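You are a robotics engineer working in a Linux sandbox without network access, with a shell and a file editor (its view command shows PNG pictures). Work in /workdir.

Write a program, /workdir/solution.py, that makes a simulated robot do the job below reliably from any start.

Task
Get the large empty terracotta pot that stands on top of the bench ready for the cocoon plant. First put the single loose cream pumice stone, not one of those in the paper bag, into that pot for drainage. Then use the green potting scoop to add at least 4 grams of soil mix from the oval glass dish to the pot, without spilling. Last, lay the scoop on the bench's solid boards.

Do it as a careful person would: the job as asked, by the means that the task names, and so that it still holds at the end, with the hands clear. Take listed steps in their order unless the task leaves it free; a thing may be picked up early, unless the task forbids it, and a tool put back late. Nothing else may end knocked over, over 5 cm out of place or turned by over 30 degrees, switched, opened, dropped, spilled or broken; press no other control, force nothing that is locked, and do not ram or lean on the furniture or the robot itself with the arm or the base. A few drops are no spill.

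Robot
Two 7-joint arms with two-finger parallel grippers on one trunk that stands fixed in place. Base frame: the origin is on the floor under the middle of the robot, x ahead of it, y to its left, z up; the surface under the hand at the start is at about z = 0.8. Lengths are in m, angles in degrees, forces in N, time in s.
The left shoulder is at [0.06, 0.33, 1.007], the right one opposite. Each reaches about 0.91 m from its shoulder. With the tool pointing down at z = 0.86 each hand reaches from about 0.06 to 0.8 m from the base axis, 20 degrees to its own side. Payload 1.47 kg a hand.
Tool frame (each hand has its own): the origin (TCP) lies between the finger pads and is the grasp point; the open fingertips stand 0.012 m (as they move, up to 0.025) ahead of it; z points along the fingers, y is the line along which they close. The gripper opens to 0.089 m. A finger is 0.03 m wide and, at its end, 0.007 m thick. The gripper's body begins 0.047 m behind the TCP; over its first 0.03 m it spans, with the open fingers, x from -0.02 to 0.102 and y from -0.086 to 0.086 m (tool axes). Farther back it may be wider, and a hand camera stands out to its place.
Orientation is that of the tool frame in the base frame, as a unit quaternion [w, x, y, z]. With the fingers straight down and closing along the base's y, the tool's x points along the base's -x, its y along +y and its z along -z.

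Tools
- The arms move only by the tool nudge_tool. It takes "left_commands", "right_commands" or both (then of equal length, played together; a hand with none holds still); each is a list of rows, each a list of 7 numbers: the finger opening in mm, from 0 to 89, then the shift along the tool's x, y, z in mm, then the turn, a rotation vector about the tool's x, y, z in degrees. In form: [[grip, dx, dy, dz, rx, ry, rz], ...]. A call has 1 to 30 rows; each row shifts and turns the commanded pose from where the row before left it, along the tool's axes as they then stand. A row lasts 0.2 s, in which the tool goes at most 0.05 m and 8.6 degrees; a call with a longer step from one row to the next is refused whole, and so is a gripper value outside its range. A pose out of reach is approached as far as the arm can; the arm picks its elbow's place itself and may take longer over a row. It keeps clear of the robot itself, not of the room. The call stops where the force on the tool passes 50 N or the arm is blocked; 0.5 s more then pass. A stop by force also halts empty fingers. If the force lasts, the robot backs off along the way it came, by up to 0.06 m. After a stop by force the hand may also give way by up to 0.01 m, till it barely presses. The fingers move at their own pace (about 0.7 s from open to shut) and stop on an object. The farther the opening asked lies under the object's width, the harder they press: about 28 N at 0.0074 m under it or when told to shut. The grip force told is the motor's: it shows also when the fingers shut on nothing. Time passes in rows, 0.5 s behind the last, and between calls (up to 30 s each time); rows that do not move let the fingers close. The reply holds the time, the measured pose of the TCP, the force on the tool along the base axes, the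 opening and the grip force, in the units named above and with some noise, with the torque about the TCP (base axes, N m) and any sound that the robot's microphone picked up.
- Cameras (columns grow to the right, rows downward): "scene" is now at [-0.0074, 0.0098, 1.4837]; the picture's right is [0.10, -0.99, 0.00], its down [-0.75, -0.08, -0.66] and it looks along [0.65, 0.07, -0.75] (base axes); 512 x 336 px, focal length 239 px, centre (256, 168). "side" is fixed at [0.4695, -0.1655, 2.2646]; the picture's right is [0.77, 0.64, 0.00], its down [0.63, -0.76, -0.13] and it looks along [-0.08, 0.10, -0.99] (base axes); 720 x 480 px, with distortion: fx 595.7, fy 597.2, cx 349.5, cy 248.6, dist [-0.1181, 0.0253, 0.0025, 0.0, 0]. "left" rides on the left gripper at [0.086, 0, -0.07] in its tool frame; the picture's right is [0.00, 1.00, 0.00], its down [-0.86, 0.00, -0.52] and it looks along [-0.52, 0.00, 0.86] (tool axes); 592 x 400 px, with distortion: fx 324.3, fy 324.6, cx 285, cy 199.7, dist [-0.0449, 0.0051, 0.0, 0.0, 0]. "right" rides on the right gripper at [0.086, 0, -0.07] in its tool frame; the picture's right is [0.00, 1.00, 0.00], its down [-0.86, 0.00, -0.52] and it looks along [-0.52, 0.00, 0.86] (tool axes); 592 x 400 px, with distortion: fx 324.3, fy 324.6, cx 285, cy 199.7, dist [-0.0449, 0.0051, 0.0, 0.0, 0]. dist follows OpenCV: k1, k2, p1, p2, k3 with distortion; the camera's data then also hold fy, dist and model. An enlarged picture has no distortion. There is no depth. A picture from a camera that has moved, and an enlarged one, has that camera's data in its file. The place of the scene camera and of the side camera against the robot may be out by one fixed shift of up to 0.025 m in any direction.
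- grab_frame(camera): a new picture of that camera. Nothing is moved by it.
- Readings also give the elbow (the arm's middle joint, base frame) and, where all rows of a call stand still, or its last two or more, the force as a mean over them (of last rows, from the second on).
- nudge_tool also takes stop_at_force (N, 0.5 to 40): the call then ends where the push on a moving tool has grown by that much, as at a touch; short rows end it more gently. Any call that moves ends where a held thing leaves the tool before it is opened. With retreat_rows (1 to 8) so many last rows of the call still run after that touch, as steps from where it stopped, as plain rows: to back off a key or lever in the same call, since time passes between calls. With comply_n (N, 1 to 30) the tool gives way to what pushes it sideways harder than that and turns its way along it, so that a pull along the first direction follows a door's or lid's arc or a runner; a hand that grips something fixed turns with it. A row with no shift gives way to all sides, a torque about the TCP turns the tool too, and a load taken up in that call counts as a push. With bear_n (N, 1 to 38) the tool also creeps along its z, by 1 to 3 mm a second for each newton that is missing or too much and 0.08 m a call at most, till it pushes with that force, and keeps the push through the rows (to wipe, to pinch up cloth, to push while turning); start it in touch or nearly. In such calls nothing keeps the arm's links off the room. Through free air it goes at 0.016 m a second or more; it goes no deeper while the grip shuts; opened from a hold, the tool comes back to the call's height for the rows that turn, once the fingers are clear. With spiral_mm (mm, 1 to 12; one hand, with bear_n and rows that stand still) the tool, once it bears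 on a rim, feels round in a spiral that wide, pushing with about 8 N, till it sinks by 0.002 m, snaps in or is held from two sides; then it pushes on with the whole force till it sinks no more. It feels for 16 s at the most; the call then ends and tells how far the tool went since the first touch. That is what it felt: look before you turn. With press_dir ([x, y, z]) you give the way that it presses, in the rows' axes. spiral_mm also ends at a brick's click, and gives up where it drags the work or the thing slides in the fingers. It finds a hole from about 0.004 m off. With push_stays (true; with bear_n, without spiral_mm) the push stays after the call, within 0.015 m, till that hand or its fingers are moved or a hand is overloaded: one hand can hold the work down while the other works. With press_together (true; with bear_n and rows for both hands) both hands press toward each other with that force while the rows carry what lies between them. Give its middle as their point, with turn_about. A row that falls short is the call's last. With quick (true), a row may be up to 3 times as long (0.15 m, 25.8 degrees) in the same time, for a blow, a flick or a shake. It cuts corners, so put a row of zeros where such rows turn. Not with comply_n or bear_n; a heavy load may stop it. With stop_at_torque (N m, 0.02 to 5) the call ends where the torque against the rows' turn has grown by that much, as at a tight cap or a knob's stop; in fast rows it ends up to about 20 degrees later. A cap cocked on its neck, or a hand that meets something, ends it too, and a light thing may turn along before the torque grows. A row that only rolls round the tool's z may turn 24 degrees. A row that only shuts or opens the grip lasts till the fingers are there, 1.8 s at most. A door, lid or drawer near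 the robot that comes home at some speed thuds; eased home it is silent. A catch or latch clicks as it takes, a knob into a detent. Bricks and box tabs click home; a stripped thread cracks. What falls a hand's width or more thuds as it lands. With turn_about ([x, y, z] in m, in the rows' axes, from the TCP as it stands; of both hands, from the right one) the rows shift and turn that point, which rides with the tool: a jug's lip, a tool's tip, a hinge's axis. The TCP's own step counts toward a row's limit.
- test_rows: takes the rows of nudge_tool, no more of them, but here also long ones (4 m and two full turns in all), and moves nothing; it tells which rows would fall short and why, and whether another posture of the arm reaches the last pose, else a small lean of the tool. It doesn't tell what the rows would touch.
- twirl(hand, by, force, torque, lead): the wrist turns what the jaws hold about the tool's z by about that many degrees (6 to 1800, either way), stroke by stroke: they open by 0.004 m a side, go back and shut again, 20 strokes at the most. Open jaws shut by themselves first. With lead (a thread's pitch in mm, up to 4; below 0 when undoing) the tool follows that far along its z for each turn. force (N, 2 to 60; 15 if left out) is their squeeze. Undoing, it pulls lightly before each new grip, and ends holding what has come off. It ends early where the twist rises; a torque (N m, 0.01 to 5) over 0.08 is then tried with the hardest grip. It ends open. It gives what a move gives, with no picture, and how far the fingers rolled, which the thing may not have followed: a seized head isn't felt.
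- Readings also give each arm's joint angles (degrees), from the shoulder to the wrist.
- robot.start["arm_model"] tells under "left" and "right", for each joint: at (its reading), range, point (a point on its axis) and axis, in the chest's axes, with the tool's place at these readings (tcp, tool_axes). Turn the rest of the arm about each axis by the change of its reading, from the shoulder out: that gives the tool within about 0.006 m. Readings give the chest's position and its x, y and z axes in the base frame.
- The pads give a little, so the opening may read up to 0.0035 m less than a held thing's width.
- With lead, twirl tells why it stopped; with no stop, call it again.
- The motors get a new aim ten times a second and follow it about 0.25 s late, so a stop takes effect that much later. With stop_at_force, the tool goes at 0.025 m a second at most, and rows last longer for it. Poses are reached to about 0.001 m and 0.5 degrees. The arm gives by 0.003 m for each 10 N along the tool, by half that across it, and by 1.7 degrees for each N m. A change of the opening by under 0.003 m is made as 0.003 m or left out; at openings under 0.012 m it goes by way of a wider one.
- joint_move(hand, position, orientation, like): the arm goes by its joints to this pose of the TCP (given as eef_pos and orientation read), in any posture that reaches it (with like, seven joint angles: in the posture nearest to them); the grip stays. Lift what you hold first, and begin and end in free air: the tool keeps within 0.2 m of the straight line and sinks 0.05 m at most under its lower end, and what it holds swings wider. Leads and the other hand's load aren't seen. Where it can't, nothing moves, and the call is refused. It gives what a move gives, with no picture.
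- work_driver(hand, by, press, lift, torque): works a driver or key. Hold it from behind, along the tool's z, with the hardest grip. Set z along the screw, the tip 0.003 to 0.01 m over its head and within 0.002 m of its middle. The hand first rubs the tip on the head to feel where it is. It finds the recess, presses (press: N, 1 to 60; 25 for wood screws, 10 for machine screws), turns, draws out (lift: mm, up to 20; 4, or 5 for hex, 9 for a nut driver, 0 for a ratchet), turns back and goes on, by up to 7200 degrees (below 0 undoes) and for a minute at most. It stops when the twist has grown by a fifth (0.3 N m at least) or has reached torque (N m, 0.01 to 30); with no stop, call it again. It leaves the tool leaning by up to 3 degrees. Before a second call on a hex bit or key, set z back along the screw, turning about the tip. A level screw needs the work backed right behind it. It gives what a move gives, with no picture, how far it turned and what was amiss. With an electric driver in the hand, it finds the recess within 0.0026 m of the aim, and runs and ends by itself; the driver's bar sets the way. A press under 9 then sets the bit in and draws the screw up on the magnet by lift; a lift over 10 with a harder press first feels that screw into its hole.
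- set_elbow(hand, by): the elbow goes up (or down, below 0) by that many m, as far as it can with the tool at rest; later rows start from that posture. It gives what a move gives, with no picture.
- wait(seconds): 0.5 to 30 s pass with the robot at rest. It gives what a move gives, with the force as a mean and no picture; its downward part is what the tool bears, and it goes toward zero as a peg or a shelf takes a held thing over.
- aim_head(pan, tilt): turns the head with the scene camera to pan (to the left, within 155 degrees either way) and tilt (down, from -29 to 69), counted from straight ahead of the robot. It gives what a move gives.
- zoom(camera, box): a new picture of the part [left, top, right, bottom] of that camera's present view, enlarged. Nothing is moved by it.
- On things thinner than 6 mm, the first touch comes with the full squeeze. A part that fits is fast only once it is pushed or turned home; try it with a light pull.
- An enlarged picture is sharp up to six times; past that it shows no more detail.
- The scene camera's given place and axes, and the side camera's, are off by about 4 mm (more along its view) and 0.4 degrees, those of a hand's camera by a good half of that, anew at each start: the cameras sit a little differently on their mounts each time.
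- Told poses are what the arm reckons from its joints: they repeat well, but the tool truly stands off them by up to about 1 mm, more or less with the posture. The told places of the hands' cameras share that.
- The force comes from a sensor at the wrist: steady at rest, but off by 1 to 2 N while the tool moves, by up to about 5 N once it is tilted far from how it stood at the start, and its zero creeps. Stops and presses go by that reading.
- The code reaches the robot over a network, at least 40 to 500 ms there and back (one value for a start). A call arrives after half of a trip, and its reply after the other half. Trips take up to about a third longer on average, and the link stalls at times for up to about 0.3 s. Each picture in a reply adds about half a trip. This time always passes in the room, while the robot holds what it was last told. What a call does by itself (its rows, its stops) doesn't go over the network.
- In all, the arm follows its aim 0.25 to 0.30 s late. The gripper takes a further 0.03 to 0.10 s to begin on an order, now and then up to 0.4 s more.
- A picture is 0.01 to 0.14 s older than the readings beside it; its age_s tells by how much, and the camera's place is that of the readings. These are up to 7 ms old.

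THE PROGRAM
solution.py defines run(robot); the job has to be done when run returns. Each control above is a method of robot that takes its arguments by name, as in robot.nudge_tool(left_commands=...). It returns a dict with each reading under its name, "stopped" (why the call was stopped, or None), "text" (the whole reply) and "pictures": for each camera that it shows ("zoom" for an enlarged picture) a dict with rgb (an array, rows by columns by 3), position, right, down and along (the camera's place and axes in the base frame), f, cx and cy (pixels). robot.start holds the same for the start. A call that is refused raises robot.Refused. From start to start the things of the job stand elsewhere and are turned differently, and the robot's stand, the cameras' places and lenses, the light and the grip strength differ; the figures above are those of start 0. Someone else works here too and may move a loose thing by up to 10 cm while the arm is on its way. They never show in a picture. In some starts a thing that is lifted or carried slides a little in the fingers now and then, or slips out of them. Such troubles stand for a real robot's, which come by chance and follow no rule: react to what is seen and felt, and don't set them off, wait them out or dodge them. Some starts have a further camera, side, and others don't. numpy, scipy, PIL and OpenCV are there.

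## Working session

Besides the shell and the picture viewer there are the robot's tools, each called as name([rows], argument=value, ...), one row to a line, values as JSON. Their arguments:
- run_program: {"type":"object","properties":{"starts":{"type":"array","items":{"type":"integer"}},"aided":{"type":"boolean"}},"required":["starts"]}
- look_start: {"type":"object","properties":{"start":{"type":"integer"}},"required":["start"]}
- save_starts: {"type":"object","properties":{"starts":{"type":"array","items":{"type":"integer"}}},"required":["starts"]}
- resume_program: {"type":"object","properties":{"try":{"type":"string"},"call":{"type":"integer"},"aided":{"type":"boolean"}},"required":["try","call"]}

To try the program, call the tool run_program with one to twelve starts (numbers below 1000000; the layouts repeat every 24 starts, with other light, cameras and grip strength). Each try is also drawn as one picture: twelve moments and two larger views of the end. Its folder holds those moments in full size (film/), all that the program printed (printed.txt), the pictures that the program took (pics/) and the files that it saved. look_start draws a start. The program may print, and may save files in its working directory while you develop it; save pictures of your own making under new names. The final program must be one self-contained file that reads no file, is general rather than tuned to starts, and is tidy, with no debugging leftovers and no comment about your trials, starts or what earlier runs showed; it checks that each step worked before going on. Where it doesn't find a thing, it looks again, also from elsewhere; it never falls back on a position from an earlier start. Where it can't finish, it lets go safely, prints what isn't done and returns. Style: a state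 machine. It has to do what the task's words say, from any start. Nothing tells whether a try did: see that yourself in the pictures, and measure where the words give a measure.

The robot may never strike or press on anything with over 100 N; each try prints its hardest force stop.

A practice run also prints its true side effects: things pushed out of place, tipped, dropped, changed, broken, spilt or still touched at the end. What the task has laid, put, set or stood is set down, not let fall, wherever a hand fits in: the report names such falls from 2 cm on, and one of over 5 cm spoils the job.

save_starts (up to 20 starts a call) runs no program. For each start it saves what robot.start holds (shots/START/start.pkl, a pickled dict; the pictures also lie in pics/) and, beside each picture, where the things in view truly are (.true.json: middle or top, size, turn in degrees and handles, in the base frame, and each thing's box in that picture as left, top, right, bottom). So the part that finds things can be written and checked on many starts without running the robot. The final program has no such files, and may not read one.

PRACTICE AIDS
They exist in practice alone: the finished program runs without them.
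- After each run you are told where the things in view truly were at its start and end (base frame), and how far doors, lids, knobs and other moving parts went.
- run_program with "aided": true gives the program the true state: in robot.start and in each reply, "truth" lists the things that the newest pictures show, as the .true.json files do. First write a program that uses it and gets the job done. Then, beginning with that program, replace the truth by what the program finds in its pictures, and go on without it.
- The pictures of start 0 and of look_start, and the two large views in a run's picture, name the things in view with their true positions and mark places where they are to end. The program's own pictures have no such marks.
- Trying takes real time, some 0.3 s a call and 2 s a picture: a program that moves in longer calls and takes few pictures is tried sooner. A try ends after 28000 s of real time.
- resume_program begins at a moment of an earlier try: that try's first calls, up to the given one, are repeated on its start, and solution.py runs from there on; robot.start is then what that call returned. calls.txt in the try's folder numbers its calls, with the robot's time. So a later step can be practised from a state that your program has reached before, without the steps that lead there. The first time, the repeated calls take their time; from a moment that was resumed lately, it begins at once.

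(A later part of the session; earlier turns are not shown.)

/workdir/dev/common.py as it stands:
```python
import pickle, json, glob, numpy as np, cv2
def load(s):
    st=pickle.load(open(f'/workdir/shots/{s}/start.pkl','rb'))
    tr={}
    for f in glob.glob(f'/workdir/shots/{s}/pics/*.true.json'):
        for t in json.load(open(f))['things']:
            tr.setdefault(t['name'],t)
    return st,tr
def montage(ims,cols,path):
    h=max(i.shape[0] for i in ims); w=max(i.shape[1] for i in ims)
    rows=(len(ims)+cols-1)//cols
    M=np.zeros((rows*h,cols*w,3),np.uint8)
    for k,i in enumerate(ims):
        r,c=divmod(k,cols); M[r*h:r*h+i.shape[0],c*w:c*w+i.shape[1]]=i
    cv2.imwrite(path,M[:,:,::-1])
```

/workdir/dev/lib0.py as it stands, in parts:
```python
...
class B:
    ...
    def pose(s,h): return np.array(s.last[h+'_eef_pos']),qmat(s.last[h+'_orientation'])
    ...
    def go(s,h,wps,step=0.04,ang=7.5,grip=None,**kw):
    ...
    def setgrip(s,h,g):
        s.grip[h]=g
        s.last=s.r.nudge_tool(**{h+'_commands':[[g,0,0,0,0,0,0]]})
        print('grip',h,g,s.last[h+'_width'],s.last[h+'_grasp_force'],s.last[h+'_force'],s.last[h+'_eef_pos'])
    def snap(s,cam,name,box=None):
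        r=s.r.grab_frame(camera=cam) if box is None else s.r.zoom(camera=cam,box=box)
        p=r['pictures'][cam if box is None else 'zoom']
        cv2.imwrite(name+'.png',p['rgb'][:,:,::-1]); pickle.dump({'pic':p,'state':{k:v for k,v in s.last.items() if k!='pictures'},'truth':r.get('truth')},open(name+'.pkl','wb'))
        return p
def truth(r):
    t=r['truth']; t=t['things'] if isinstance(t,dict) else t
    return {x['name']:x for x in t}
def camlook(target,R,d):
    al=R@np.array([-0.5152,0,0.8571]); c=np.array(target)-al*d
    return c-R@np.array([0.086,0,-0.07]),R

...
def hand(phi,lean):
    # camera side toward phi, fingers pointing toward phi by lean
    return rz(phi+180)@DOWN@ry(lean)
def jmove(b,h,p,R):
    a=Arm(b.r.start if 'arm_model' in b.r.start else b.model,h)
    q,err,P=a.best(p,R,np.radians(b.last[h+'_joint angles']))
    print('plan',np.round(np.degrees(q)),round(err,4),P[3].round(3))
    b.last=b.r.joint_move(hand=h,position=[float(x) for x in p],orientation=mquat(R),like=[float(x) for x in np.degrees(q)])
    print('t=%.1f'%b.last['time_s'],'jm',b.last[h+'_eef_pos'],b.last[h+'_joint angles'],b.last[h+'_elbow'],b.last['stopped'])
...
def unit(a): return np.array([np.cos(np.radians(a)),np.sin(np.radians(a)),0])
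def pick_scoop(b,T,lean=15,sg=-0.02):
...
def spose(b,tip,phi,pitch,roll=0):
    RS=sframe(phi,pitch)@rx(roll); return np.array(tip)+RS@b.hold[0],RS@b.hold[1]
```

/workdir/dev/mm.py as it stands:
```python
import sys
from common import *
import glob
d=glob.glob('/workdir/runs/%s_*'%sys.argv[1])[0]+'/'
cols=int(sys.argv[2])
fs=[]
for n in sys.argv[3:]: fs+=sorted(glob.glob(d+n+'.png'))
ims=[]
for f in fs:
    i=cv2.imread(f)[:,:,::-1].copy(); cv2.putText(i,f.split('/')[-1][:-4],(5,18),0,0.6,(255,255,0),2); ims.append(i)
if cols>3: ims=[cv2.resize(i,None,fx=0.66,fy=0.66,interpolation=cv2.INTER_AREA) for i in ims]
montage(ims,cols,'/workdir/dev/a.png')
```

View /workdir/dev/a.png

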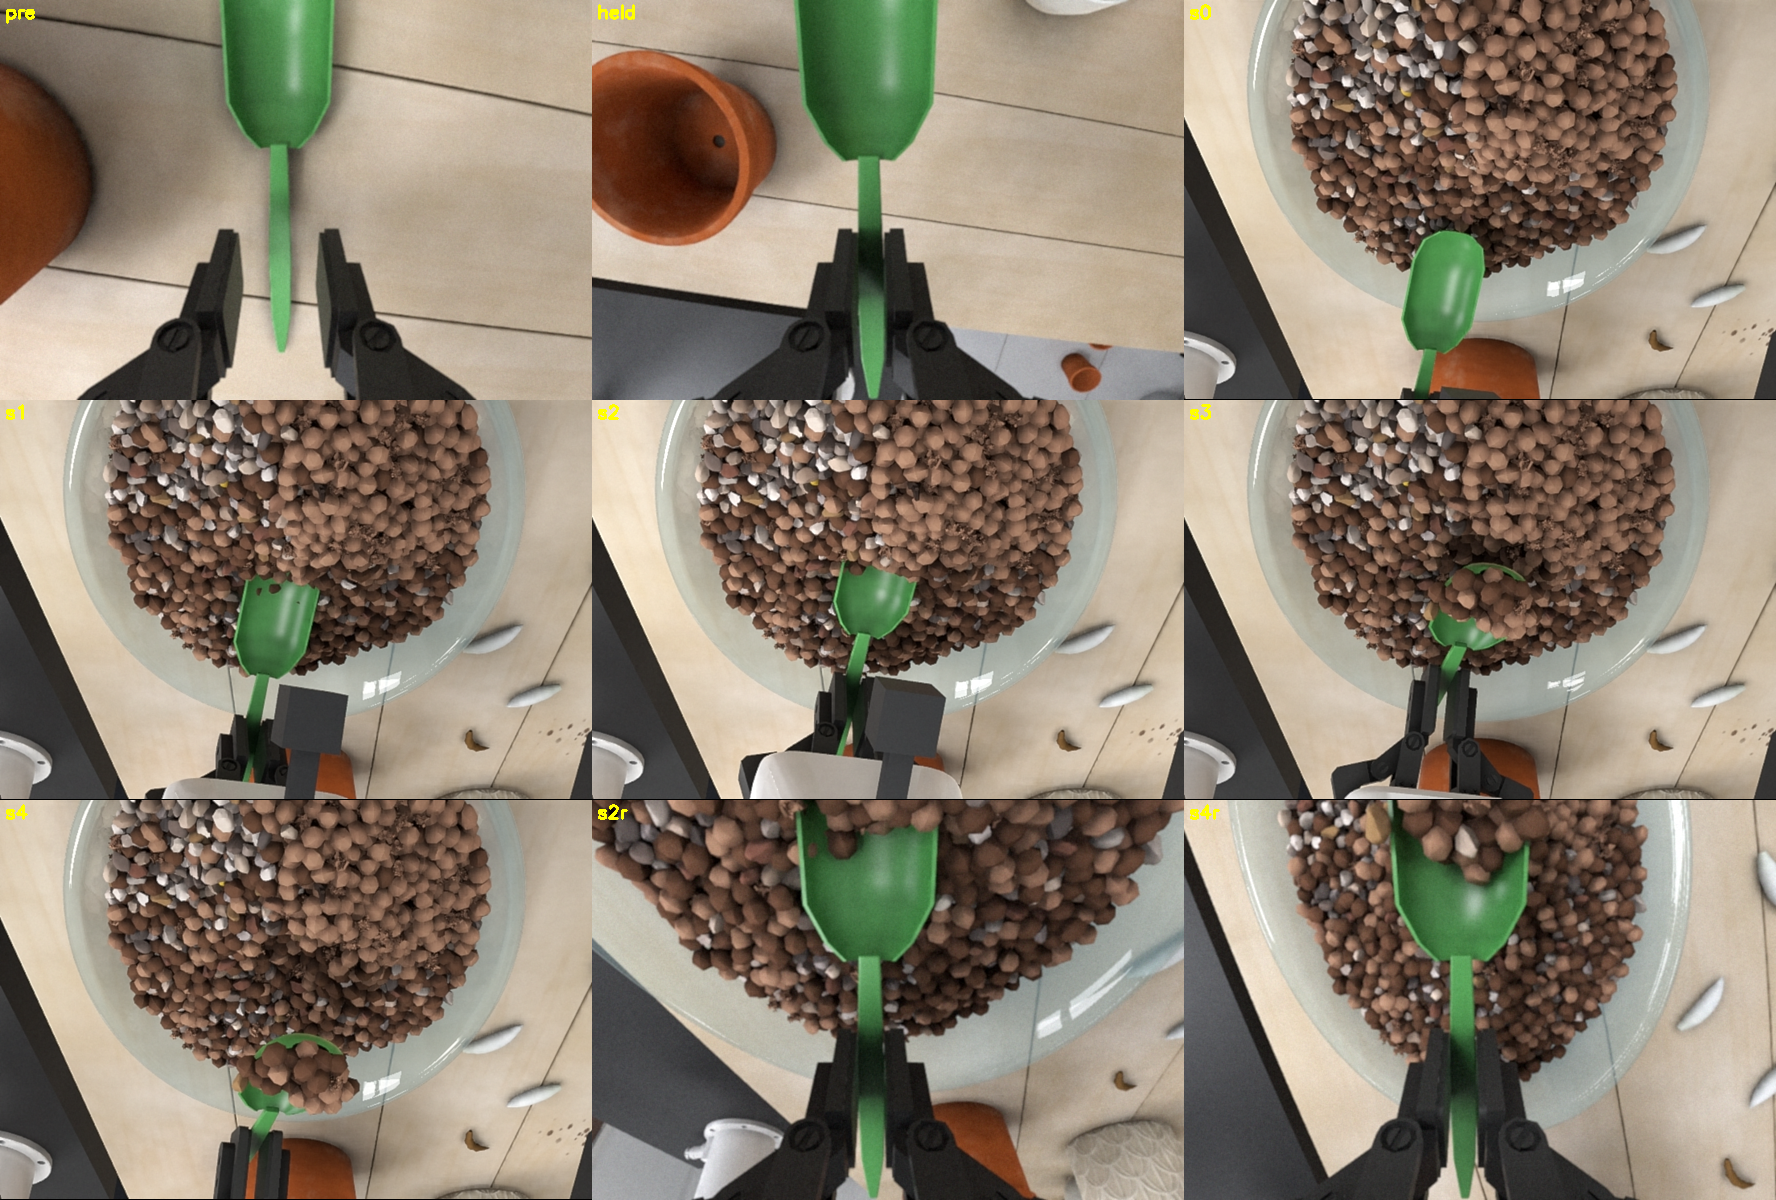

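```bash
cd /workdir; cat >> dev/lib0.py <<'E'
def do_stone(b,T,probe=False):
    st=np.array(T['pumice stone']['centre']); pot=np.array(T['large terracotta pot']['centre']); yaw=T['pumice stone']['yaw']
    phi=(yaw+90)%180-90
    R=hand(phi,0)
    jmove(b,'left',st+[0,0,0.2],R)
    b.go('left',[(np.array([st[0],st[1],0.87]),R)],grip=55)
    b.snap('left','st0')
    b.go('left',[(np.array([st[0],st[1],0.8+0.008+0.0235]),R)],step=0.01)
    b.setgrip('left',0); b.snap('left','st1')
    b.go('left',[(np.array([st[0],st[1],0.96]),R)])
    b.snap('left','st2')
    R=hand(-60,0)
    b.go('left',[(np.array([pot[0],pot[1],0.96]),R)])
    b.snap('left','st3')
    b.go('left',[(np.array([pot[0],pot[1],0.885]),R)])
    b.go('left',[(np.array([pot[0],pot[1],0.84]),R)],step=0.003,stop_at_force=2)
    b.snap('left','st4'); b.snap('scene','st4s',[290,130,420,250])
    p,R=b.pose('left'); b.go('left',[(p+[0,0,0.004],R)])
    b.setgrip('left',b.last['left_width']*1000+7)
    b.snap('left','st5')
    b.go('left',[(np.array([pot[0],pot[1],1.0]),R)])
    b.snap('left','st6')
E
cat dev/lib0.py > solution.py; cat >> solution.py <<'E'
def run(robot):
    b=B(robot); T=truth(robot.start)
    pot=np.array(T['large terracotta pot']['centre']); dish=np.array(T['oval glass dish']['centre'])
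    sc=np.array(T['green potting scoop']['centre'])
    jmove(b,'right',[0.33,-0.55,1.1],hand(0,0))
    do_stone(b,T)
    R=hand(90,-20)
    p,_=camlook(dish+[0,0,0.04],R,0.36)
    jmove(b,'left',p,R)
    pick_scoop(b,T)
    phi=75; d=unit(phi); o=np.array([dish[0],dish[1],0.8])-d*0.05
    S=lambda u,z,pi: spose(b,o+d*u+[0,0,z],phi,pi)
    jmove(b,'right',*S(0,0.15,-30))
    b.go('right',[S(0,0.055,-35)])
    b.go('right',[S(0.035,0.025,-35),S(0.07,0.025,-25),S(0.08,0.045,-5),S(0.08,0.08,8)],step=0.006,ang=3)
    b.snap('left','s3',[160,110,410,290])
    b.go('right',[S(0.08,0.11,25)],step=0.005,ang=2)
    b.snap('left','s4',[160,150,410,330]); b.snap('right','s4r')
    b.go('right',[S(0.08+0.008*(k%2),0.11,25) for k in range(1,13)])
    b.snap('left','s5',[160,150,410,330]); b.snap('right','s5r')
    o2=np.array([pot[0],pot[1],0.898])
    Q=lambda u,z,pi: spose(b,o2+d*u+[0,0,z],phi,pi)
    b.go('right',[S(0.08,0.14,12)],step=0.01,ang=2)
    b.snap('left','s6',[160,190,410,370]); b.snap('right','s6r')
    b.go('right',[Q(0.03,0.04,12)],step=0.015,ang=2)
    b.snap('right','p0r')
    b.go('right',[Q(0.025,0.015,-10),Q(0.015,-0.005,-30)],step=0.005,ang=3)
    b.snap('right','p1r')
    b.go('right',[Q(0.005,-0.025,-50)],step=0.005,ang=3)
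    b.snap('right','p2r')
    b.go('right',[Q(0.0,-0.03,-70)],step=0.005,ang=3)
    b.snap('right','p3r'); b.snap('scene','p3s',[290,130,420,250])
    b.go('right',[Q(0.0,0.03,-60),Q(0,0.08,0)])
    b.snap('right','p4r')
    tip=np.array([0.48,-0.42,0.8195]); 
    b.go('right',[spose(b,tip+[0,0,0.15],0,5),spose(b,tip+[0,0,0.015],0,5)])
    b.go('right',[spose(b,tip-[0,0,0.01],0,5)],step=0.003,stop_at_force=2)
    b.setgrip('right',30)
    p,R=b.pose('right'); b.go('right',[(p+[0,0,0.2],R)])
    R=hand(-45,20); p,_=camlook(pot+[0,0,-0.04],R,0.3); jmove(b,'left',p,R)
    b.snap('left','end',[205,140,365,260])
E
```

```text
(no output)
```

run_program(starts=[0], aided=true)

```text
start 0: the program ran to its end; ended at 107 s after 60 calls; force stops 0; side effects: none; picture: runs/007_start0/film.png
truly, at the start (base frame, m): pumice stone middle [0.36, 0.382, 0.811], turned -6.0 degrees; large terracotta pot middle [0.388, -0.229, 0.849], turned -116.0 degrees; green potting scoop middle [0.402, -0.37, 0.804], turned 9.0 degrees; oval glass dish middle [0.39, 0.1, 0.826], turned -90.0 degrees; potting bench top [0.46, 0.05, 0.8], turned -90.0 degrees; cocoon plant leaf middle [0.528, -0.027, 0.805], turned 40.0 degrees; cocoon plant leaf middle [0.583, 0.041, 0.805], turned -70.0 degrees; cream glazed pot middle [0.575, -0.335, 0.858], turned -90.0 degrees
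truly, at the end (base frame, m): pumice stone middle [0.37, -0.257, 0.815], turned -33.0 degrees; large terracotta pot middle [0.389, -0.232, 0.849], turned -117.0 degrees; green potting scoop middle [0.384, -0.421, 0.804], turned 0.0 degrees; oval glass dish middle [0.39, 0.1, 0.826], turned -90.0 degrees; potting bench top [0.46, 0.05, 0.8], turned -90.0 degrees; shrivelled leaf middle [0.543, -0.182, 0.803], turned -55.0 degrees; cream glazed pot middle [0.575, -0.335, 0.858], turned -90.0 degrees; cocoon plant leaf middle [0.572, -0.103, 0.805], turned -140.0 degrees; pebble cup middle [0.575, -0.495, 0.838], turned -90.0 degrees; cocoon plant leaf middle [0.528, -0.027, 0.805], turned 40.0 degrees; cloth drawer middle [0.417, -0.483, 0.705], slid to 0.0 (shut 0.0, open 0.32); cocoon plant leaf middle [0.583, 0.041, 0.805], turned -70.0 degrees; tool drawer middle [0.416, 0.05, 0.705], slid to 0.0 (shut 0.0, open 0.32); moisture meter middle [0.675, -0.668, 0.813], turned -90.0 degrees; pot saucer middle [0.575, -0.71, 0.81], turned -90.0 degrees
truly, parts that move: cloth drawer slides from 0 (shut) to 320 (open) mm: 0 at the start, 0 to 0 on the way, 0 at the end; sprung prong of the tweezer spoon turns from 0 (shut) to 15 (open) degrees: -0 at the start, -0 to -0 on the way, -0 at the end; label drawer slides from 0 (shut) to 320 (open) mm: 0 at the start, 0 to 0 on the way, 0 at the end; kitchen scale tare button slides from 0 (shut) to 2 (open) mm: -0 at the start, -0 to -0 on the way, -0 at the end; tool drawer slides from 0 (shut) to 320 (open) mm: 0 at the start, 0 to 0 on the way, 0 at the end
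98]
t=52.5 jm [0.3528, -0.0386, 1.0282] [30.2, 2.5, 20.3, 102.7, -9.2, 93.3, -24.2] [0.1041, -0.283, 1.2979] None
t=54.0 right at [ 0.3543 -0.0323  0.9412] err [-0.1 -0.1 -0. ] 0.2 F [-0.3, 0.2, -0.1] w 0.0108 27.9 None [31.6, 10.7, 20.9, 107.7, -13.0, 85.9, -18.9] []
t=60.0 right at [0.3664 0.0111 0.8843] err [0.4 0.3 0.5] 0.3 F [-0.5, 0.0, -0.3] w 0.0108 28.3 None [25.6, -4.3, 20.8, 141.6, 20.9, 27.9, -46.6] []
t=63.4 right at [0.3678 0.0147 0.878 ] err [ 0.7 -0.2  0.1] 0.3 F [-0.1, -0.2, 0.6] w 0.0108 27.8 None [32.8, -4.5, 16.1, 146.3, 69.9, 16.6, -90.7] []
t=68.0 right at [0.3673 0.015  0.8779] err [0.2 0.1 0. ] 0.2 F [-0.1, 0.2, -0.7] w 0.0108 28.0 None [32.8, -4.5, 16.3, 146.4, 71.0, 16.3, -92.1] []
t=71.6 right at [0.3656 0.0105 0.9359] err [-0.4 -0.3  0.6] 0.3 F [-0.3, 0.4, -0.7] w 0.0108 28.0 None [23.8, -12.2, 21.1, 141.0, 27.8, 33.6, -51.4] []
t=78.2 right at [ 0.3637 -0.319   0.932 ] err [-0.3 -0.8 -1.3] 0.3 F [0.1, 0.4, -0.9] w 0.0108 27.8 None [6.9, -35.1, -18.0, 155.7, 13.8, 56.1, -91.2] []
t=82.8 right at [ 0.3679 -0.3056  0.9723] err [ 0.5 -0.2  1. ] 0.1 F [0.0, 0.4, -0.8] w 0.0108 28.1 None [3.3, -24.7, 12.0, 139.6, -12.9, 74.7, -57.2] []
t=85.8 right at [ 0.3734 -0.2838  0.9783] err [ 0.2 -0.1 -0.5] 0.3 F [-0.6, 0.4, -0.4] w 0.0108 27.8 None [4.3, -10.4, 23.9, 129.0, -24.8, 89.3, -42.2] []
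t=89.0 right at [ 0.3815 -0.2502  0.9891] err [-0.8 -0.2  0.6] 0.2 F [-0.7, 0.2, -1.0] w 0.0108 28.5 None [10.2, 9.5, 30.4, 114.3, -34.9, 110.6, -29.1] []
t=93.2 right at [ 0.3571 -0.3445  0.9984] err [ 0.5  1.  -0.4] 0.2 F [-0.2, 0.2, -0.4] w 0.0108 27.9 None [1.9, -37.9, -9.8, 145.3, 4.2, 70.4, -83.0] []
t=97.8 right at [ 0.3574 -0.421   0.8448] err [-0.6 -1.1  0.1] 0.2 F [0.4, 0.1, -1.1] w 0.0108 28.2 None [-19.1, -28.4, 1.5, 170.7, 12.0, 23.8, -28.8] []
t=99.4 right at [ 0.3576 -0.4203  0.8414] err [-0.4 -0.4 21.7] 0.3 F [-0.5, 0.2, -0.7] w 0.0108 27.9 stopped in row 3 (right hand): the force on the tool changed by as much as was asked; the commanded pose now lies on the row's line, as far along as the tool got [-18.8, -27.5, 1.3, 170.8, 12.2, 22.8, -29.0] []
grip right 30 0.03 0.1 [-0.3, 0.2, -0.6] [0.3579, -0.4204, 0.8415]
t=102.9 right at [ 0.3576 -0.4212  1.0404] err [-0.3 -0.8 -1.1] 0.3 F [-0.2, 0.2, -0.5] w 0.03 0.1 None [-21.7, -45.7, 1.0, 146.5, 6.4, 65.5, -23.7] []
plan [ 52.  20.  10.  91. -12.  51.  23.] 0.0 [0.143 0.207 1.265]
t=106.0 jm [0.3895, -0.2284, 1.0087] [51.1, 19.9, 11.8, 91.3, -12.4, 50.4, 22.9] [0.1448, 0.208, 1.2649] None
```

```bash
cd /workdir/dev; head -24 ../runs/007_start0/printed.txt | cut -c1-200; python3 mm.py 007 4 'st?' st4s 's?' 's?r' 'p??' end
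```

```text
plan [-12. -27. -21. 119.  -9.  87. -30.] 0.0 [-0.031 -0.33   1.29 ]
t=3.1 jm [0.3295, -0.5507, 1.1] [-11.4, -26.7, -21.0, 118.6, -9.2, 87.0, -29.5] [-0.0302, -0.3311, 1.2909] None
plan [ -9. -34.  -1. 141.  -0.  74. -16.] 0.0 [-0.061  0.311  1.278]
t=6.8 jm [0.3602, 0.382, 1.0105] [-9.5, -34.1, -0.2, 140.3, -0.1, 74.0, -15.8] [-0.059, 0.31, 1.279] None
t=8.7 left at [0.3602 0.3821 0.8706] err [0.2 0.1 0.6] 0.0 F [0.0, -0.2, 0.0] w 0.0548 0.0 None [-9.2, -24.6, -0.6, 157.8, -0.3, 46.8, -15.6] []
t=11.1 left at [0.3604 0.3822 0.8309] err [ 0.4  0.2 -0.6] 0.3 F [-0.3, 0.0, 0.0] w 0.0548 0.0 None [-9.1, -18.4, -0.8, 160.8, -0.3, 37.3, -15.7] []
grip left 0 0.0236 28.1 [-0.1, 0.1, 0.0] [0.3603, 0.3822, 0.8311]
t=15.2 left at [0.3605 0.3822 0.9602] err [0.5 0.2 0.2] 0.1 F [-0.4, 0.0, 0.3] w 0.0236 27.7 None [-9.0, -32.7, -0.8, 147.8, -0.4, 64.9, -15.4] []
t=20.8 left at [ 0.3884 -0.2289  0.96  ] err [0.4 0.1 0. ] 0.5 F [-0.1, 0.1, -0.2] w 0.0236 27.7 None [40.1, 42.0, 33.1, 63.7, -21.4, 80.3, 9.7] []
t=22.9 left at [ 0.3873 -0.229   0.8836] err [-0.7  0.  -1.4] 0.3 F [-0.1, -0.2, -0.3] w 0.0236 27.6 None [39.0, 43.8, 31.7, 73.6, -23.1, 69.0, 11.6] []
t=25.8 left at [ 0.3879 -0.229   0.8603] err [-0.1  0.  20.3] 0.2 F [0.5, 0.0, 0.5] w 0.0236 28.1 stopped in row 10 (left hand): the force on the tool changed by as much as was asked; the commanded po
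t=29.1 left at [ 0.3877 -0.2289  0.8633] err [-0.2  0.1 -1. ] 0.2 F [-0.1, -0.1, -0.2] w 0.0236 28.1 None [39.0, 44.9, 31.0, 75.1, -23.6, 66.4, 11.9] []
grip left 30.599999999999998 0.0304 0.0 [-0.1, -0.1, 0.0] [0.3878, -0.2289, 0.8633]
t=33.0 left at [ 0.3877 -0.2289  1.0001] err [-0.3  0.1  0.1] 0.2 F [-0.2, 0.0, 0.3] w 0.0304 0.0 None [42.8, 41.7, 31.6, 56.7, -20.6, 86.4, 8.6] []
plan [ -5. -29.   1. 131.  21.  80.  81.] 0.0 [-0.035  0.321  1.289]
t=36.2 jm [0.3898, 0.2752, 1.0558] [-5.8, -29.1, 1.1, 131.4, 20.9, 79.9, 81.0] [-0.0359, 0.3191, 1.2888] None
plan [-11. -44.  -1. 148.   5.  62. -22.] 0.0 [-0.104 -0.3    1.254]
t=38.1 jm [0.3757, -0.3742, 1.0285] [-10.0, -44.2, -0.9, 147.8, 4.6, 62.3, -21.2] [-0.104, -0.302, 1.254] None
t=40.0 right at [ 0.3766 -0.3737  0.8591] err [0.6 0.4 0.6] 0.3 F [0.2, 0.0, -0.2] w 0.0304 0.1 None [-6.8, -29.1, -3.2, 168.3, 7.8, 26.8, -25.3] []
t=43.6 right at [ 0.3753 -0.3743  0.8278] err [-0.7 -0.2  3.3] 0.2 F [-0.2, 0.2, 0.8] w 0.0304 0.3 stopped in row 9 (right hand): the force on the tool changed by as much as was asked; the commanded p
t=44.7 right at [ 0.3751 -0.3739  0.8296] err [-0.2  0.4 -0.2] 0.7 F [-0.1, 0.5, -0.7] w 0.0304 0.0 None [-5.1, -22.9, -4.2, 170.3, 9.0, 18.5, -27.0] []
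grip right 0 0.0108 27.8 [-0.1, 0.4, -0.7] [0.3753, -0.3741, 0.8297]
hold (array([-0.12065938,  0.00012728,  0.02079529]), array([[ 0.98485551,  0.01025042,  0.17307382],
       [ 0.01094327, -0.99993547, -0.00304946],
```

View /workdir/dev/a.png

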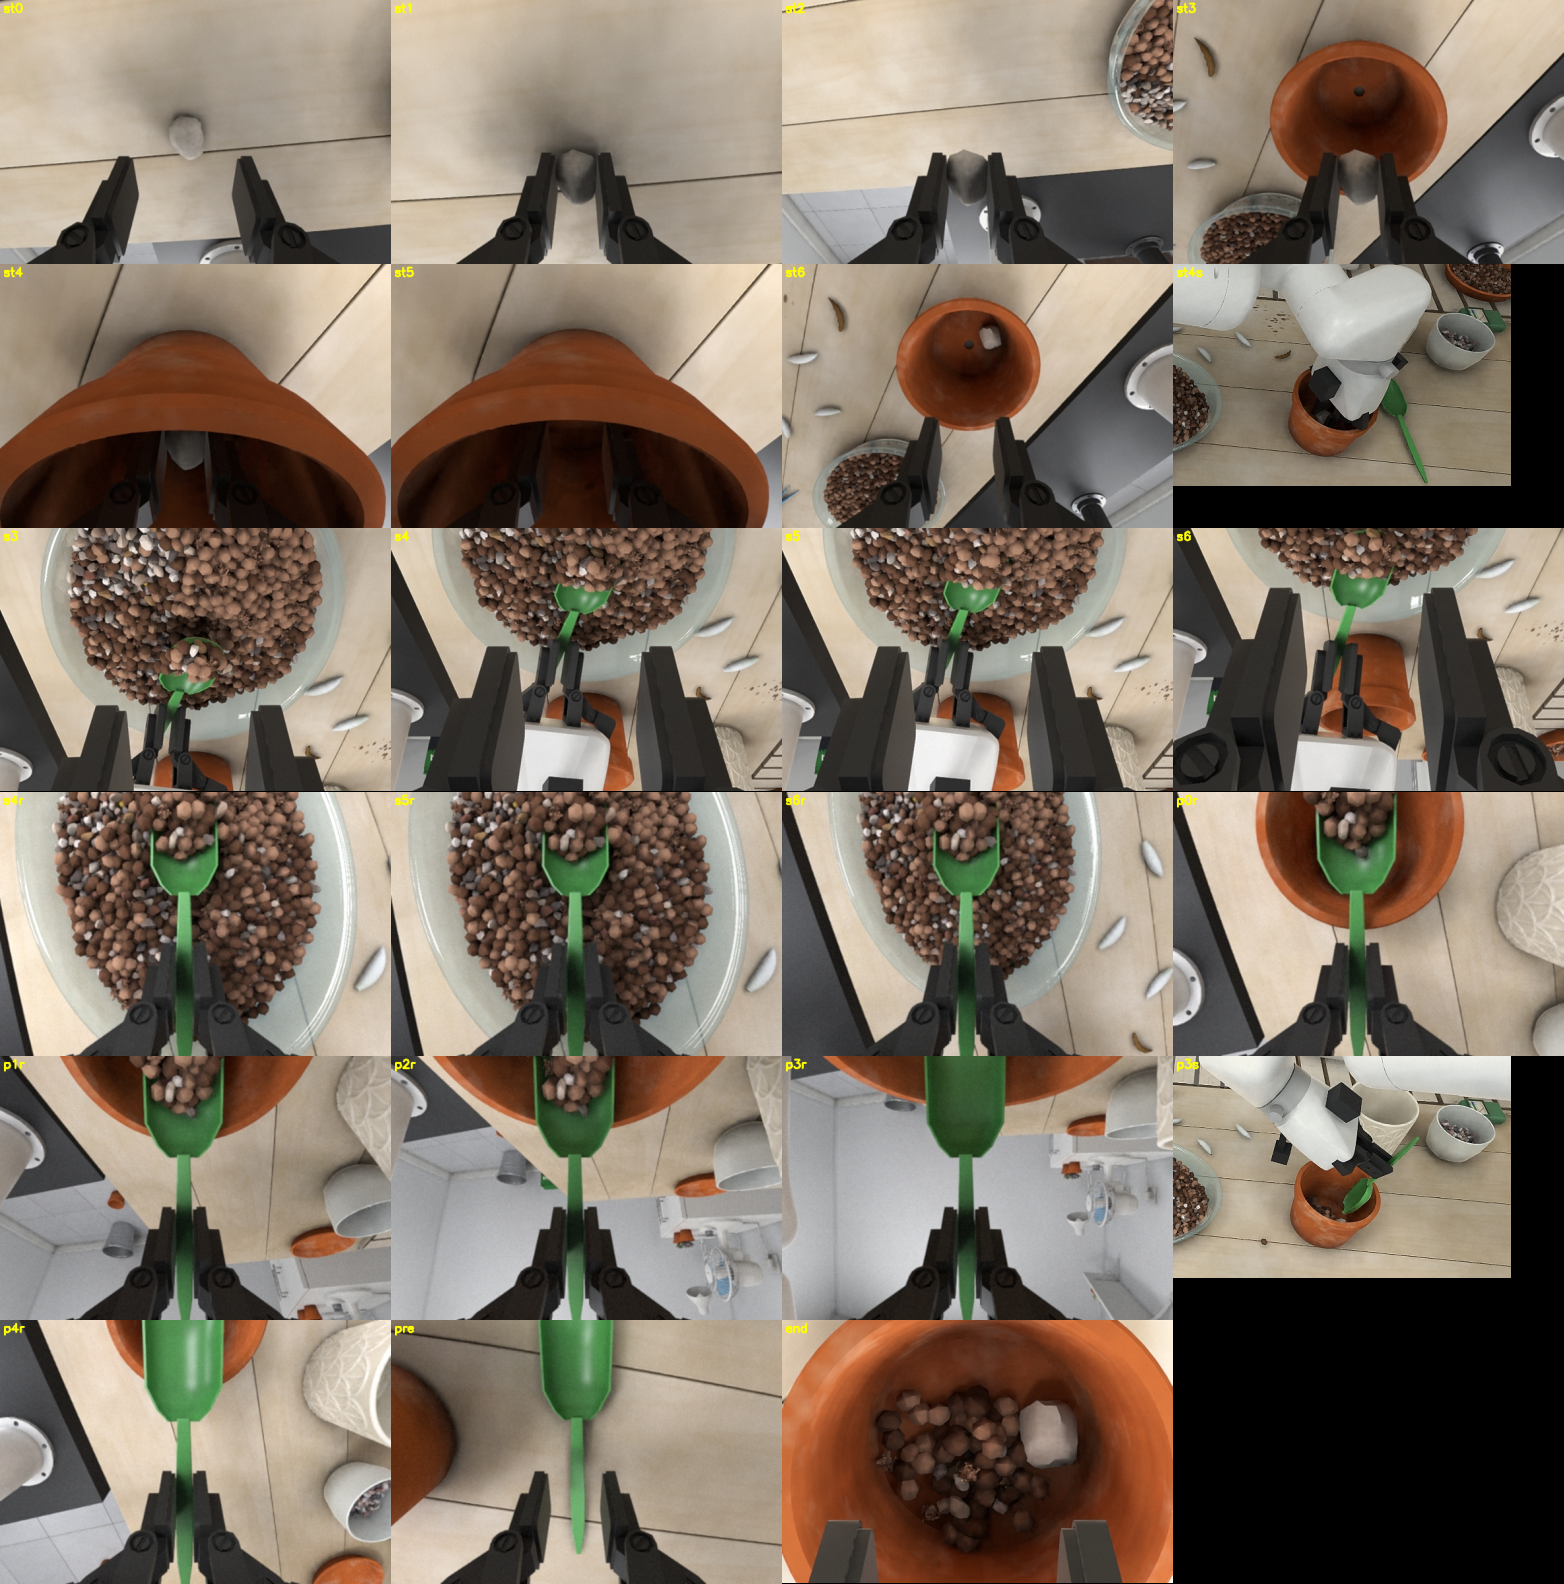

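```bash
cd /workdir; cat runs/007_start0/calls.txt | tr '\n' ';'; cat dev/lib0.py > solution.py; python3 - >> solution.py <<'E'
import pickle
s=pickle.load(open('/workdir/shots/0/start.pkl','rb'))
print('MODEL=',repr({k:s[k] for k in('arm_model','chest position','chest axes')}))
E
cat >> solution.py <<'E'
def run(robot):
    b=B(robot); b.model=MODEL
    if b.last['right_grasp_force']>5: b.grip['right']=0
    pot=np.array([0.389,-0.232,0.898])
    R=hand(0,0)
    g=pot+[0,0.058,0]
    jmove(b,'left',g+[0,0,0.1],R)
    b.go('left',[(g+[0,0,0.04],R)],grip=35)
    b.go('left',[(g+[0,0,0.0],R)],step=0.01)
    b.setgrip('left',0)
    b.go('left',[(g+[0,0,0.13],R)],step=0.02)
    print(robot.wait(seconds=10)['left_mean force'])
    g2=np.array([0.61,0.795+0.058,0.898+0.02])
    b.go('left',[(np.array([0.45,0.3,1.03]),R),(g2+[0,0,0.11],R),(g2+[0,0,0.025],R)],step=0.03)
    b.go('left',[(g2-[0,0,0.01],R)],step=0.003,stop_at_force=5)
    b.setgrip('left',35)
    b.go('left',[(g2+[0,0,0.13],R)],step=0.02)
    print(robot.wait(seconds=5)['left_mean force'])
    R=hand(0,31); p,_=camlook([0.53,0.795,0.82],R,0.35)
    b.go('left',[(p,R)])
    b.snap('left','scale',[135,80,435,300])
E
```

```text
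1 3.1 s joint_move;2 6.8 s joint_move;3 8.7 s nudge_tool;4 9.1 s grab_frame;5 11.1 s nudge_tool;6 12.7 s nudge_tool;7 13.1 s grab_frame;8 15.2 s nudge_tool;9 15.6 s grab_frame;10 20.8 s nudge_tool;11 21.2 s grab_frame;12 22.9 s nudge_tool;13 25.8 s nudge_tool;14 26.2 s grab_frame;15 26.9 s zoom;16 29.1 s nudge_tool;17 30.4 s nudge_tool;18 30.9 s grab_frame;19 33.0 s nudge_tool;20 33.4 s grab_frame;21 36.2 s joint_move;22 38.1 s joint_move;23 40.0 s nudge_tool;24 40.5 s grab_frame;25 43.6 s nudge_tool;26 44.7 s nudge_tool;27 46.3 s nudge_tool;28 48.0 s nudge_tool;29 49.8 s nudge_tool;30 50.2 s grab_frame;31 52.5 s joint_move;32 54.0 s nudge_tool;33 60.0 s nudge_tool;34 60.4 s zoom;35 63.4 s nudge_tool;36 63.8 s zoom;37 64.4 s grab_frame;38 68.0 s nudge_tool;39 68.4 s zoom;40 69.0 s grab_frame;41 71.6 s nudge_tool;42 72.0 s zoom;43 72.6 s grab_frame;44 78.2 s nudge_tool;45 78.7 s grab_frame;46 82.8 s nudge_tool;47 83.3 s grab_frame;48 85.8 s nudge_tool;49 86.2 s grab_frame;50 89.0 s nudge_tool;51 89.5 s grab_frame;52 90.1 s zoom;53 93.2 s nudge_tool;54 93.6 s grab_frame;55 97.8 s nudge_tool;56 99.4 s nudge_tool;57 100.7 s nudge_tool;58 102.9 s nudge_tool;59 106.0 s joint_move;60 106.4 s zoom;
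```

resume_program(try="007_start0", call=60)

```text
start 0: the program ran to its end; ended at 154 s after 15 calls; force stops 0; side effects: clay pot was pushed out of place; picture: runs/008_start0/film.png
truly, at the start (base frame, m): pumice stone middle [0.36, 0.382, 0.811], turned -6.0 degrees; large terracotta pot middle [0.388, -0.229, 0.849], turned -116.0 degrees; green potting scoop middle [0.402, -0.37, 0.804], turned 9.0 degrees; oval glass dish middle [0.39, 0.1, 0.826], turned -90.0 degrees; potting bench top [0.46, 0.05, 0.8], turned -90.0 degrees; cocoon plant leaf middle [0.528, -0.027, 0.805], turned 40.0 degrees; cocoon plant leaf middle [0.583, 0.041, 0.805], turned -70.0 degrees; cream glazed pot middle [0.575, -0.335, 0.858], turned -90.0 degrees
truly, at the end (base frame, m): pumice stone middle [0.575, 0.689, 0.838], turned -36.0 degrees; large terracotta pot middle [0.583, 0.722, 0.867], turned -115.0 degrees; green potting scoop middle [0.384, -0.421, 0.804], turned 0.0 degrees; oval glass dish middle [0.39, 0.1, 0.826], turned -90.0 degrees; potting bench top [0.46, 0.05, 0.8], turned -90.0 degrees; kitchen scale tare button middle [0.509, 0.74, 0.819], slid to -0.0 (shut 0.0, open 0.002); kitchen scale middle [0.595, 0.795, 0.809], turned -90.0 degrees; lid middle [0.6, 0.605, 0.894], turned -90.0 degrees; cream glazed pot middle [0.575, -0.335, 0.858], turned -90.0 degrees; pebble cup middle [0.575, -0.495, 0.838], turned -90.0 degrees; fertiliser jar middle [0.6, 0.605, 0.849], turned -90.0 degrees; cloth drawer middle [0.417, -0.483, 0.705], slid to 0.0 (shut 0.0, open 0.32); shrivelled leaf middle [0.543, -0.182, 0.803], turned -55.0 degrees; watering can middle [0.85, 0.71, 0.894], turned -90.0 degrees; label drawer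 middle [0.417, 0.588, 0.705], slid to 0.0 (shut 0.0, open 0.32); moisture meter middle [0.675, -0.668, 0.813], turned -90.0 degrees
truly, parts that move: cloth drawer slides from 0 (shut) to 320 (open) mm: 0 at the start, 0 to 0 on the way, 0 at the end; sprung prong of the tweezer spoon turns from 0 (shut) to 15 (open) degrees: -0 at the start, -0 to -0 on the way, -0 at the end; label drawer slides from 0 (shut) to 320 (open) mm: 0 at the start, 0 to 0 on the way, 0 at the end; kitchen scale tare button slides from 0 (shut) to 2 (open) mm: -0 at the start, -0 to -0 on the way, -0 at the end; tool drawer slides from 0 (shut) to 320 (open) mm: 0 at the start, 0 to 0 on the way, 0 at the end
plan [50. 26.  9. 77. -4. 77. 59.] 0.0 [0.166 0.191 1.247]
t=109.3 jm [0.3891, -0.1743, 0.9981] [50.0, 26.0, 9.3, 77.5, -4.4, 76.8, 59.4] [0.166, 0.1899, 1.248] None
t=110.7 left at [ 0.3883 -0.1735  0.9385] err [-0.7  0.5  0.5] 0.3 F [-0.3, -0.1, 0.5] w 0.0352 0.1 None [49.5, 27.2, 9.3, 85.5, -4.3, 67.7, 59.4] []
t=112.7 left at [ 0.3888 -0.1745  0.8976] err [-0.2 -0.5 -0.4] 0.3 F [-0.2, -0.1, -0.1] w 0.0352 0.1 None [49.8, 29.2, 9.0, 89.2, -5.2, 61.9, 60.1] []
grip left 0 0.0127 28.2 [-1.1, -2.1, 2.0] [0.3886, -0.1756, 0.8989]
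t=116.8 left at [ 0.3901 -0.1751  1.0261] err [ 1.1 -1.1 -1.9] 1.5 F [-0.1, -0.1, -4.5] w 0.012 27.7 None [50.7, 28.1, 9.4, 69.5, -5.1, 84.1, 59.9] []
[-0.12, -0.25, -4.42]
t=137.2 left at [0.5779 0.7526 1.0247] err [ -32.1 -100.4   81.7] 0.3 F [-0.3, -0.3, -4.5] w 0.012 27.4 None [-33.4, 57.2, -29.0, 22.4, 25.0, 102.7, -44.4] []
t=141.3 left at [0.5807 0.7649 1.0051] err [-29.3 -88.1  97.1] 0.5 F [-0.3, -0.4, -4.6] w 0.012 28.2 None [-36.0, 56.4, -16.1, 26.1, 13.8, 98.0, -43.2] []
grip left 35 0.0348 0.0 [-0.2, -0.4, -0.2] [0.5796, 0.7645, 1.004]
t=144.7 left at [0.5797 0.7644 1.0043] err [-30.3 -88.6 -43.7] 0.2 F [-0.2, -0.4, 0.0] w 0.0348 0.1 None [-36.3, 57.3, -16.0, 24.4, 13.5, 99.0, -43.0] []
[-0.26, -0.3, -0.13]
t=153.5 left at [0.4933 0.7952 1.0667] err [0.9 0.2 1. ] 0.3 F [-0.7, -1.1, -1.0] w 0.0348 0.1 None [-45.7, 16.7, -10.8, 87.9, 32.6, 60.8, -67.9] []
```

View /workdir/runs/008_start0/scale.png

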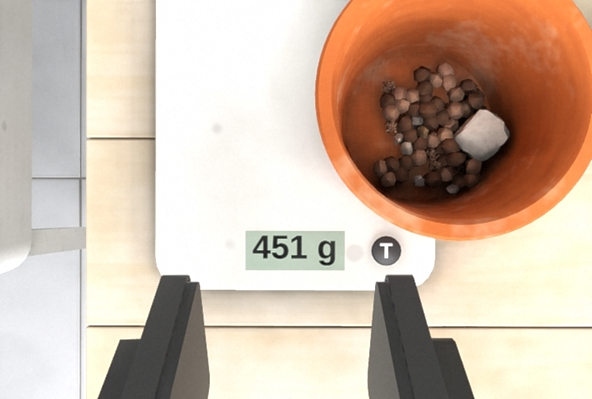

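```bash
cd /workdir; sed -i 's/g2=np.array(\[0.61,0.795+0.058,0.898+0.02\])/g2=np.array([0.578,0.73+0.058,0.898+0.02])/; s/R=hand(0,0)$/R=hand(0,0)/; s/(g2+\[0,0,0.11\],R),(g2+\[0,0,0.025\],R)/(g2+[-0.1,-0.02,0.11],R),(g2+[-0.06,0,0.04],R),(g2+[0,0,0.02],R)/' solution.py; sed -i 's/g=pot+\[0,0.058,0\]/g=pot+[0,-0.058,0]/; s/0.73+0.058/0.76-0.058/' solution.py; sed -i 's/(np.array(\[0.45,0.3,1.03\]),R),(g2+\[-0.1,-0.02,0.11\],R),(g2+\[-0.06,0,0.04\],R)/(np.array([0.42,0.3,1.03]),R),(g2+[-0.13,0,0.11],R),(g2+[-0.1,0,0.04],R)/' solution.py; tail -22 solution.py
```

```text
MODEL= {'arm_model': {'left': {'at': [30.34, -7.28, 7.21, 87.45, 0.92, 99.85, -142.38], 'range': [[-175.0, 175.0], [-116.0, 118.0], [-175.0, 175.0], [-3.0, 181.0], [-175.0, 175.0], [-95.0, 178.0], [-175.0, 175.0]], 'point': [[0.06, 0.33, 0.0], [0.06, 0.33, 0.0], [0.028, 0.3487, 0.2906], [0.0692, 0.317, 0.2972], [0.3253, 0.1178, 0.4317], [0.3253, 0.1178, 0.4317], [0.3854, 0.0715, 0.3346]], 'axis': [[0.0, 0.0, -1.0], [0.5051, 0.8631, 0.0], [0.1093, -0.064, -0.9919], [0.6085, 0.7934, 0.0159], [-0.7803, 0.6019, -0.1697], [0.6108, 0.7918, 0.0001], [0.001, -0.0009, 1.0]], 'slides': [False, False, False, False, False, False, False], 'tcp': [0.3852, 0.0717, 0.1848], 'tool_axes': [[-1.0, 0.0005, 0.001], [0.0005, 1.0, 0.0009], [-0.001, 0.0009, -1.0]]}, 'right': {'at': [66.68, -42.64, -24.01, 111.88, -16.77, 107.5, -136.64], 'range': [[-175.0, 175.0], [-116.0, 118.0], [-175.0, 175.0], [-3.0, 181.0], [-175.0, 175.0], [-95.0, 178.0], [-175.0, 175.0]], 'point': [[0.06, -0.33, 0.0], [0.06, -0.33, 0.0], [-0.0186, -0.5123, 0.2156], [0.015, -0.4883, 0.248], [0.2517, -0.2955, 0.4216], [0.2517, -0.2955, 0.4216], [0.3069, -0.2434, 0.3245]], 'axis': [[0.0, 0.0, 1.0], [-0.9183, 0.3958, 0.0], [-0.2681, -0.622, 0.7357], [-0.7204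, 0.6364, 0.2756], [0.6935, 0.655, 0.3001], [-0.6868, 0.7269, 0.0003], [-0.0006, -0.0002, -1.0]], 'slides': [False, False, False, False, False, False, False], 'tcp': [0.3068, -0.2434, 0.1747], 'tool_axes': [[-1.0, -0.0002, 0.0006], [-0.0002, 1.0, -0.0002], [-0.0006, -0.0002, -1.0]]}}, 'chest position': [0.0002, 0.0002, 1.0069], 'chest axes': [[1.0, 0.0, 0.0], [0.0, 1.0, 0.0], [0.0, 0.0, 1.0]]}
def run(robot):
    b=B(robot); b.model=MODEL
    if b.last['right_grasp_force']>5: b.grip['right']=0
    pot=np.array([0.389,-0.232,0.898])
    R=hand(0,0)
    g=pot+[0,-0.058,0]
    jmove(b,'left',g+[0,0,0.1],R)
    b.go('left',[(g+[0,0,0.04],R)],grip=35)
    b.go('left',[(g+[0,0,0.0],R)],step=0.01)
    b.setgrip('left',0)
    b.go('left',[(g+[0,0,0.13],R)],step=0.02)
    print(robot.wait(seconds=10)['left_mean force'])
    g2=np.array([0.578,0.76-0.058,0.898+0.02])
    b.go('left',[(np.array([0.42,0.3,1.03]),R),(g2+[-0.13,0,0.11],R),(g2+[-0.1,0,0.04],R),(g2+[0,0,0.02],R)],step=0.03)
    b.go('left',[(g2-[0,0,0.01],R)],step=0.003,stop_at_force=5)
    b.setgrip('left',35)
    b.go('left',[(g2+[0,0,0.13],R)],step=0.02)
    print(robot.wait(seconds=5)['left_mean force'])
    R=hand(0,31); p,_=camlook([0.53,0.795,0.82],R,0.35)
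    b.go('left',[(p,R)])
    b.snap('left','scale',[135,80,435,300])
```

resume_program(try="007_start0", call=20)

```text
start 0: the program crashed; ended at 34 s after 1 calls; force stops 0; side effects: none; picture: runs/009_start0/film.png
truly, at the start (base frame, m): pumice stone middle [0.36, 0.382, 0.811], turned -6.0 degrees; large terracotta pot middle [0.388, -0.229, 0.849], turned -116.0 degrees; green potting scoop middle [0.402, -0.37, 0.804], turned 9.0 degrees; oval glass dish middle [0.39, 0.1, 0.826], turned -90.0 degrees; potting bench top [0.46, 0.05, 0.8], turned -90.0 degrees; cocoon plant leaf middle [0.528, -0.027, 0.805], turned 40.0 degrees; cocoon plant leaf middle [0.583, 0.041, 0.805], turned -70.0 degrees; cream glazed pot middle [0.575, -0.335, 0.858], turned -90.0 degrees
truly, at the end (base frame, m): pumice stone middle [0.37, -0.253, 0.815], turned -32.0 degrees; large terracotta pot middle [0.388, -0.229, 0.849], turned -116.0 degrees; green potting scoop middle [0.402, -0.37, 0.804], turned 9.0 degrees; oval glass dish middle [0.39, 0.1, 0.826], turned -90.0 degrees; potting bench top [0.46, 0.05, 0.8], turned -90.0 degrees; shrivelled leaf middle [0.543, -0.182, 0.803], turned -55.0 degrees; cream glazed pot middle [0.575, -0.335, 0.858], turned -90.0 degrees; cocoon plant leaf middle [0.572, -0.103, 0.805], turned -140.0 degrees; cocoon plant leaf middle [0.528, -0.027, 0.805], turned 40.0 degrees; pebble cup middle [0.575, -0.495, 0.838], turned -90.0 degrees; cocoon plant leaf middle [0.583, 0.041, 0.805], turned -70.0 degrees; cloth drawer middle [0.417, -0.483, 0.705], slid to 0.0 (shut 0.0, open 0.32); tool drawer middle [0.416, 0.05, 0.705], slid to 0.0 (shut 0.0, open 0.32); pot saucer middle [0.575, -0.71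, 0.81], turned -90.0 degrees
truly, parts that move: cloth drawer slides from 0 (shut) to 320 (open) mm: 0 at the start, 0 to 0 on the way, 0 at the end; sprung prong of the tweezer spoon turns from 0 (shut) to 15 (open) degrees: -0 at the start, -0 to -0 on the way, -0 at the end; label drawer slides from 0 (shut) to 320 (open) mm: 0 at the start, 0 to 0 on the way, 0 at the end; kitchen scale tare button slides from 0 (shut) to 2 (open) mm: -0 at the start, -0 to -0 on the way, -0 at the end; tool drawer slides from 0 (shut) to 320 (open) mm: 0 at the start, 0 to 0 on the way, 0 at the end
plan [62. 57.  1. 26. -1. 96. 62.] 0.0216 [0.189 0.087 1.12 ]
Traceback (most recent call last):
  File "solution.py", line 164, in run
    jmove(b,'left',g+[0,0,0.1],R)
    ~~~~~^^^^^^^^^^^^^^^^^^^^^^^^
  File "solution.py", line 98, in jmove
    b.last=b.r.joint_move(hand=h,position=[float(x) for x in p],orientation=mquat(R),like=[float(x) for x in np.degrees(q)])
           ~~~~~~~~~~~~~~^^^^^^^^^^^^^^^^^^^^^^^^^^^^^^^^^^^^^^^^^^^^^^^^^^^^^^^^^^^^^^^^^^^^^^^^^^^^^^^^^^^^^^^^^^^^^^^^^^^
Refused: it found no way there; nothing moved
```

```bash
cd /workdir; sed -i 's/g=pot+\[0,-0.058,0\]/g=np.array([0.388,-0.229,0.898])+[0,0.058,0]/; s/0.578,0.76-0.058/0.565,0.73+0.058/' solution.py
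```

```text
(no output)
```

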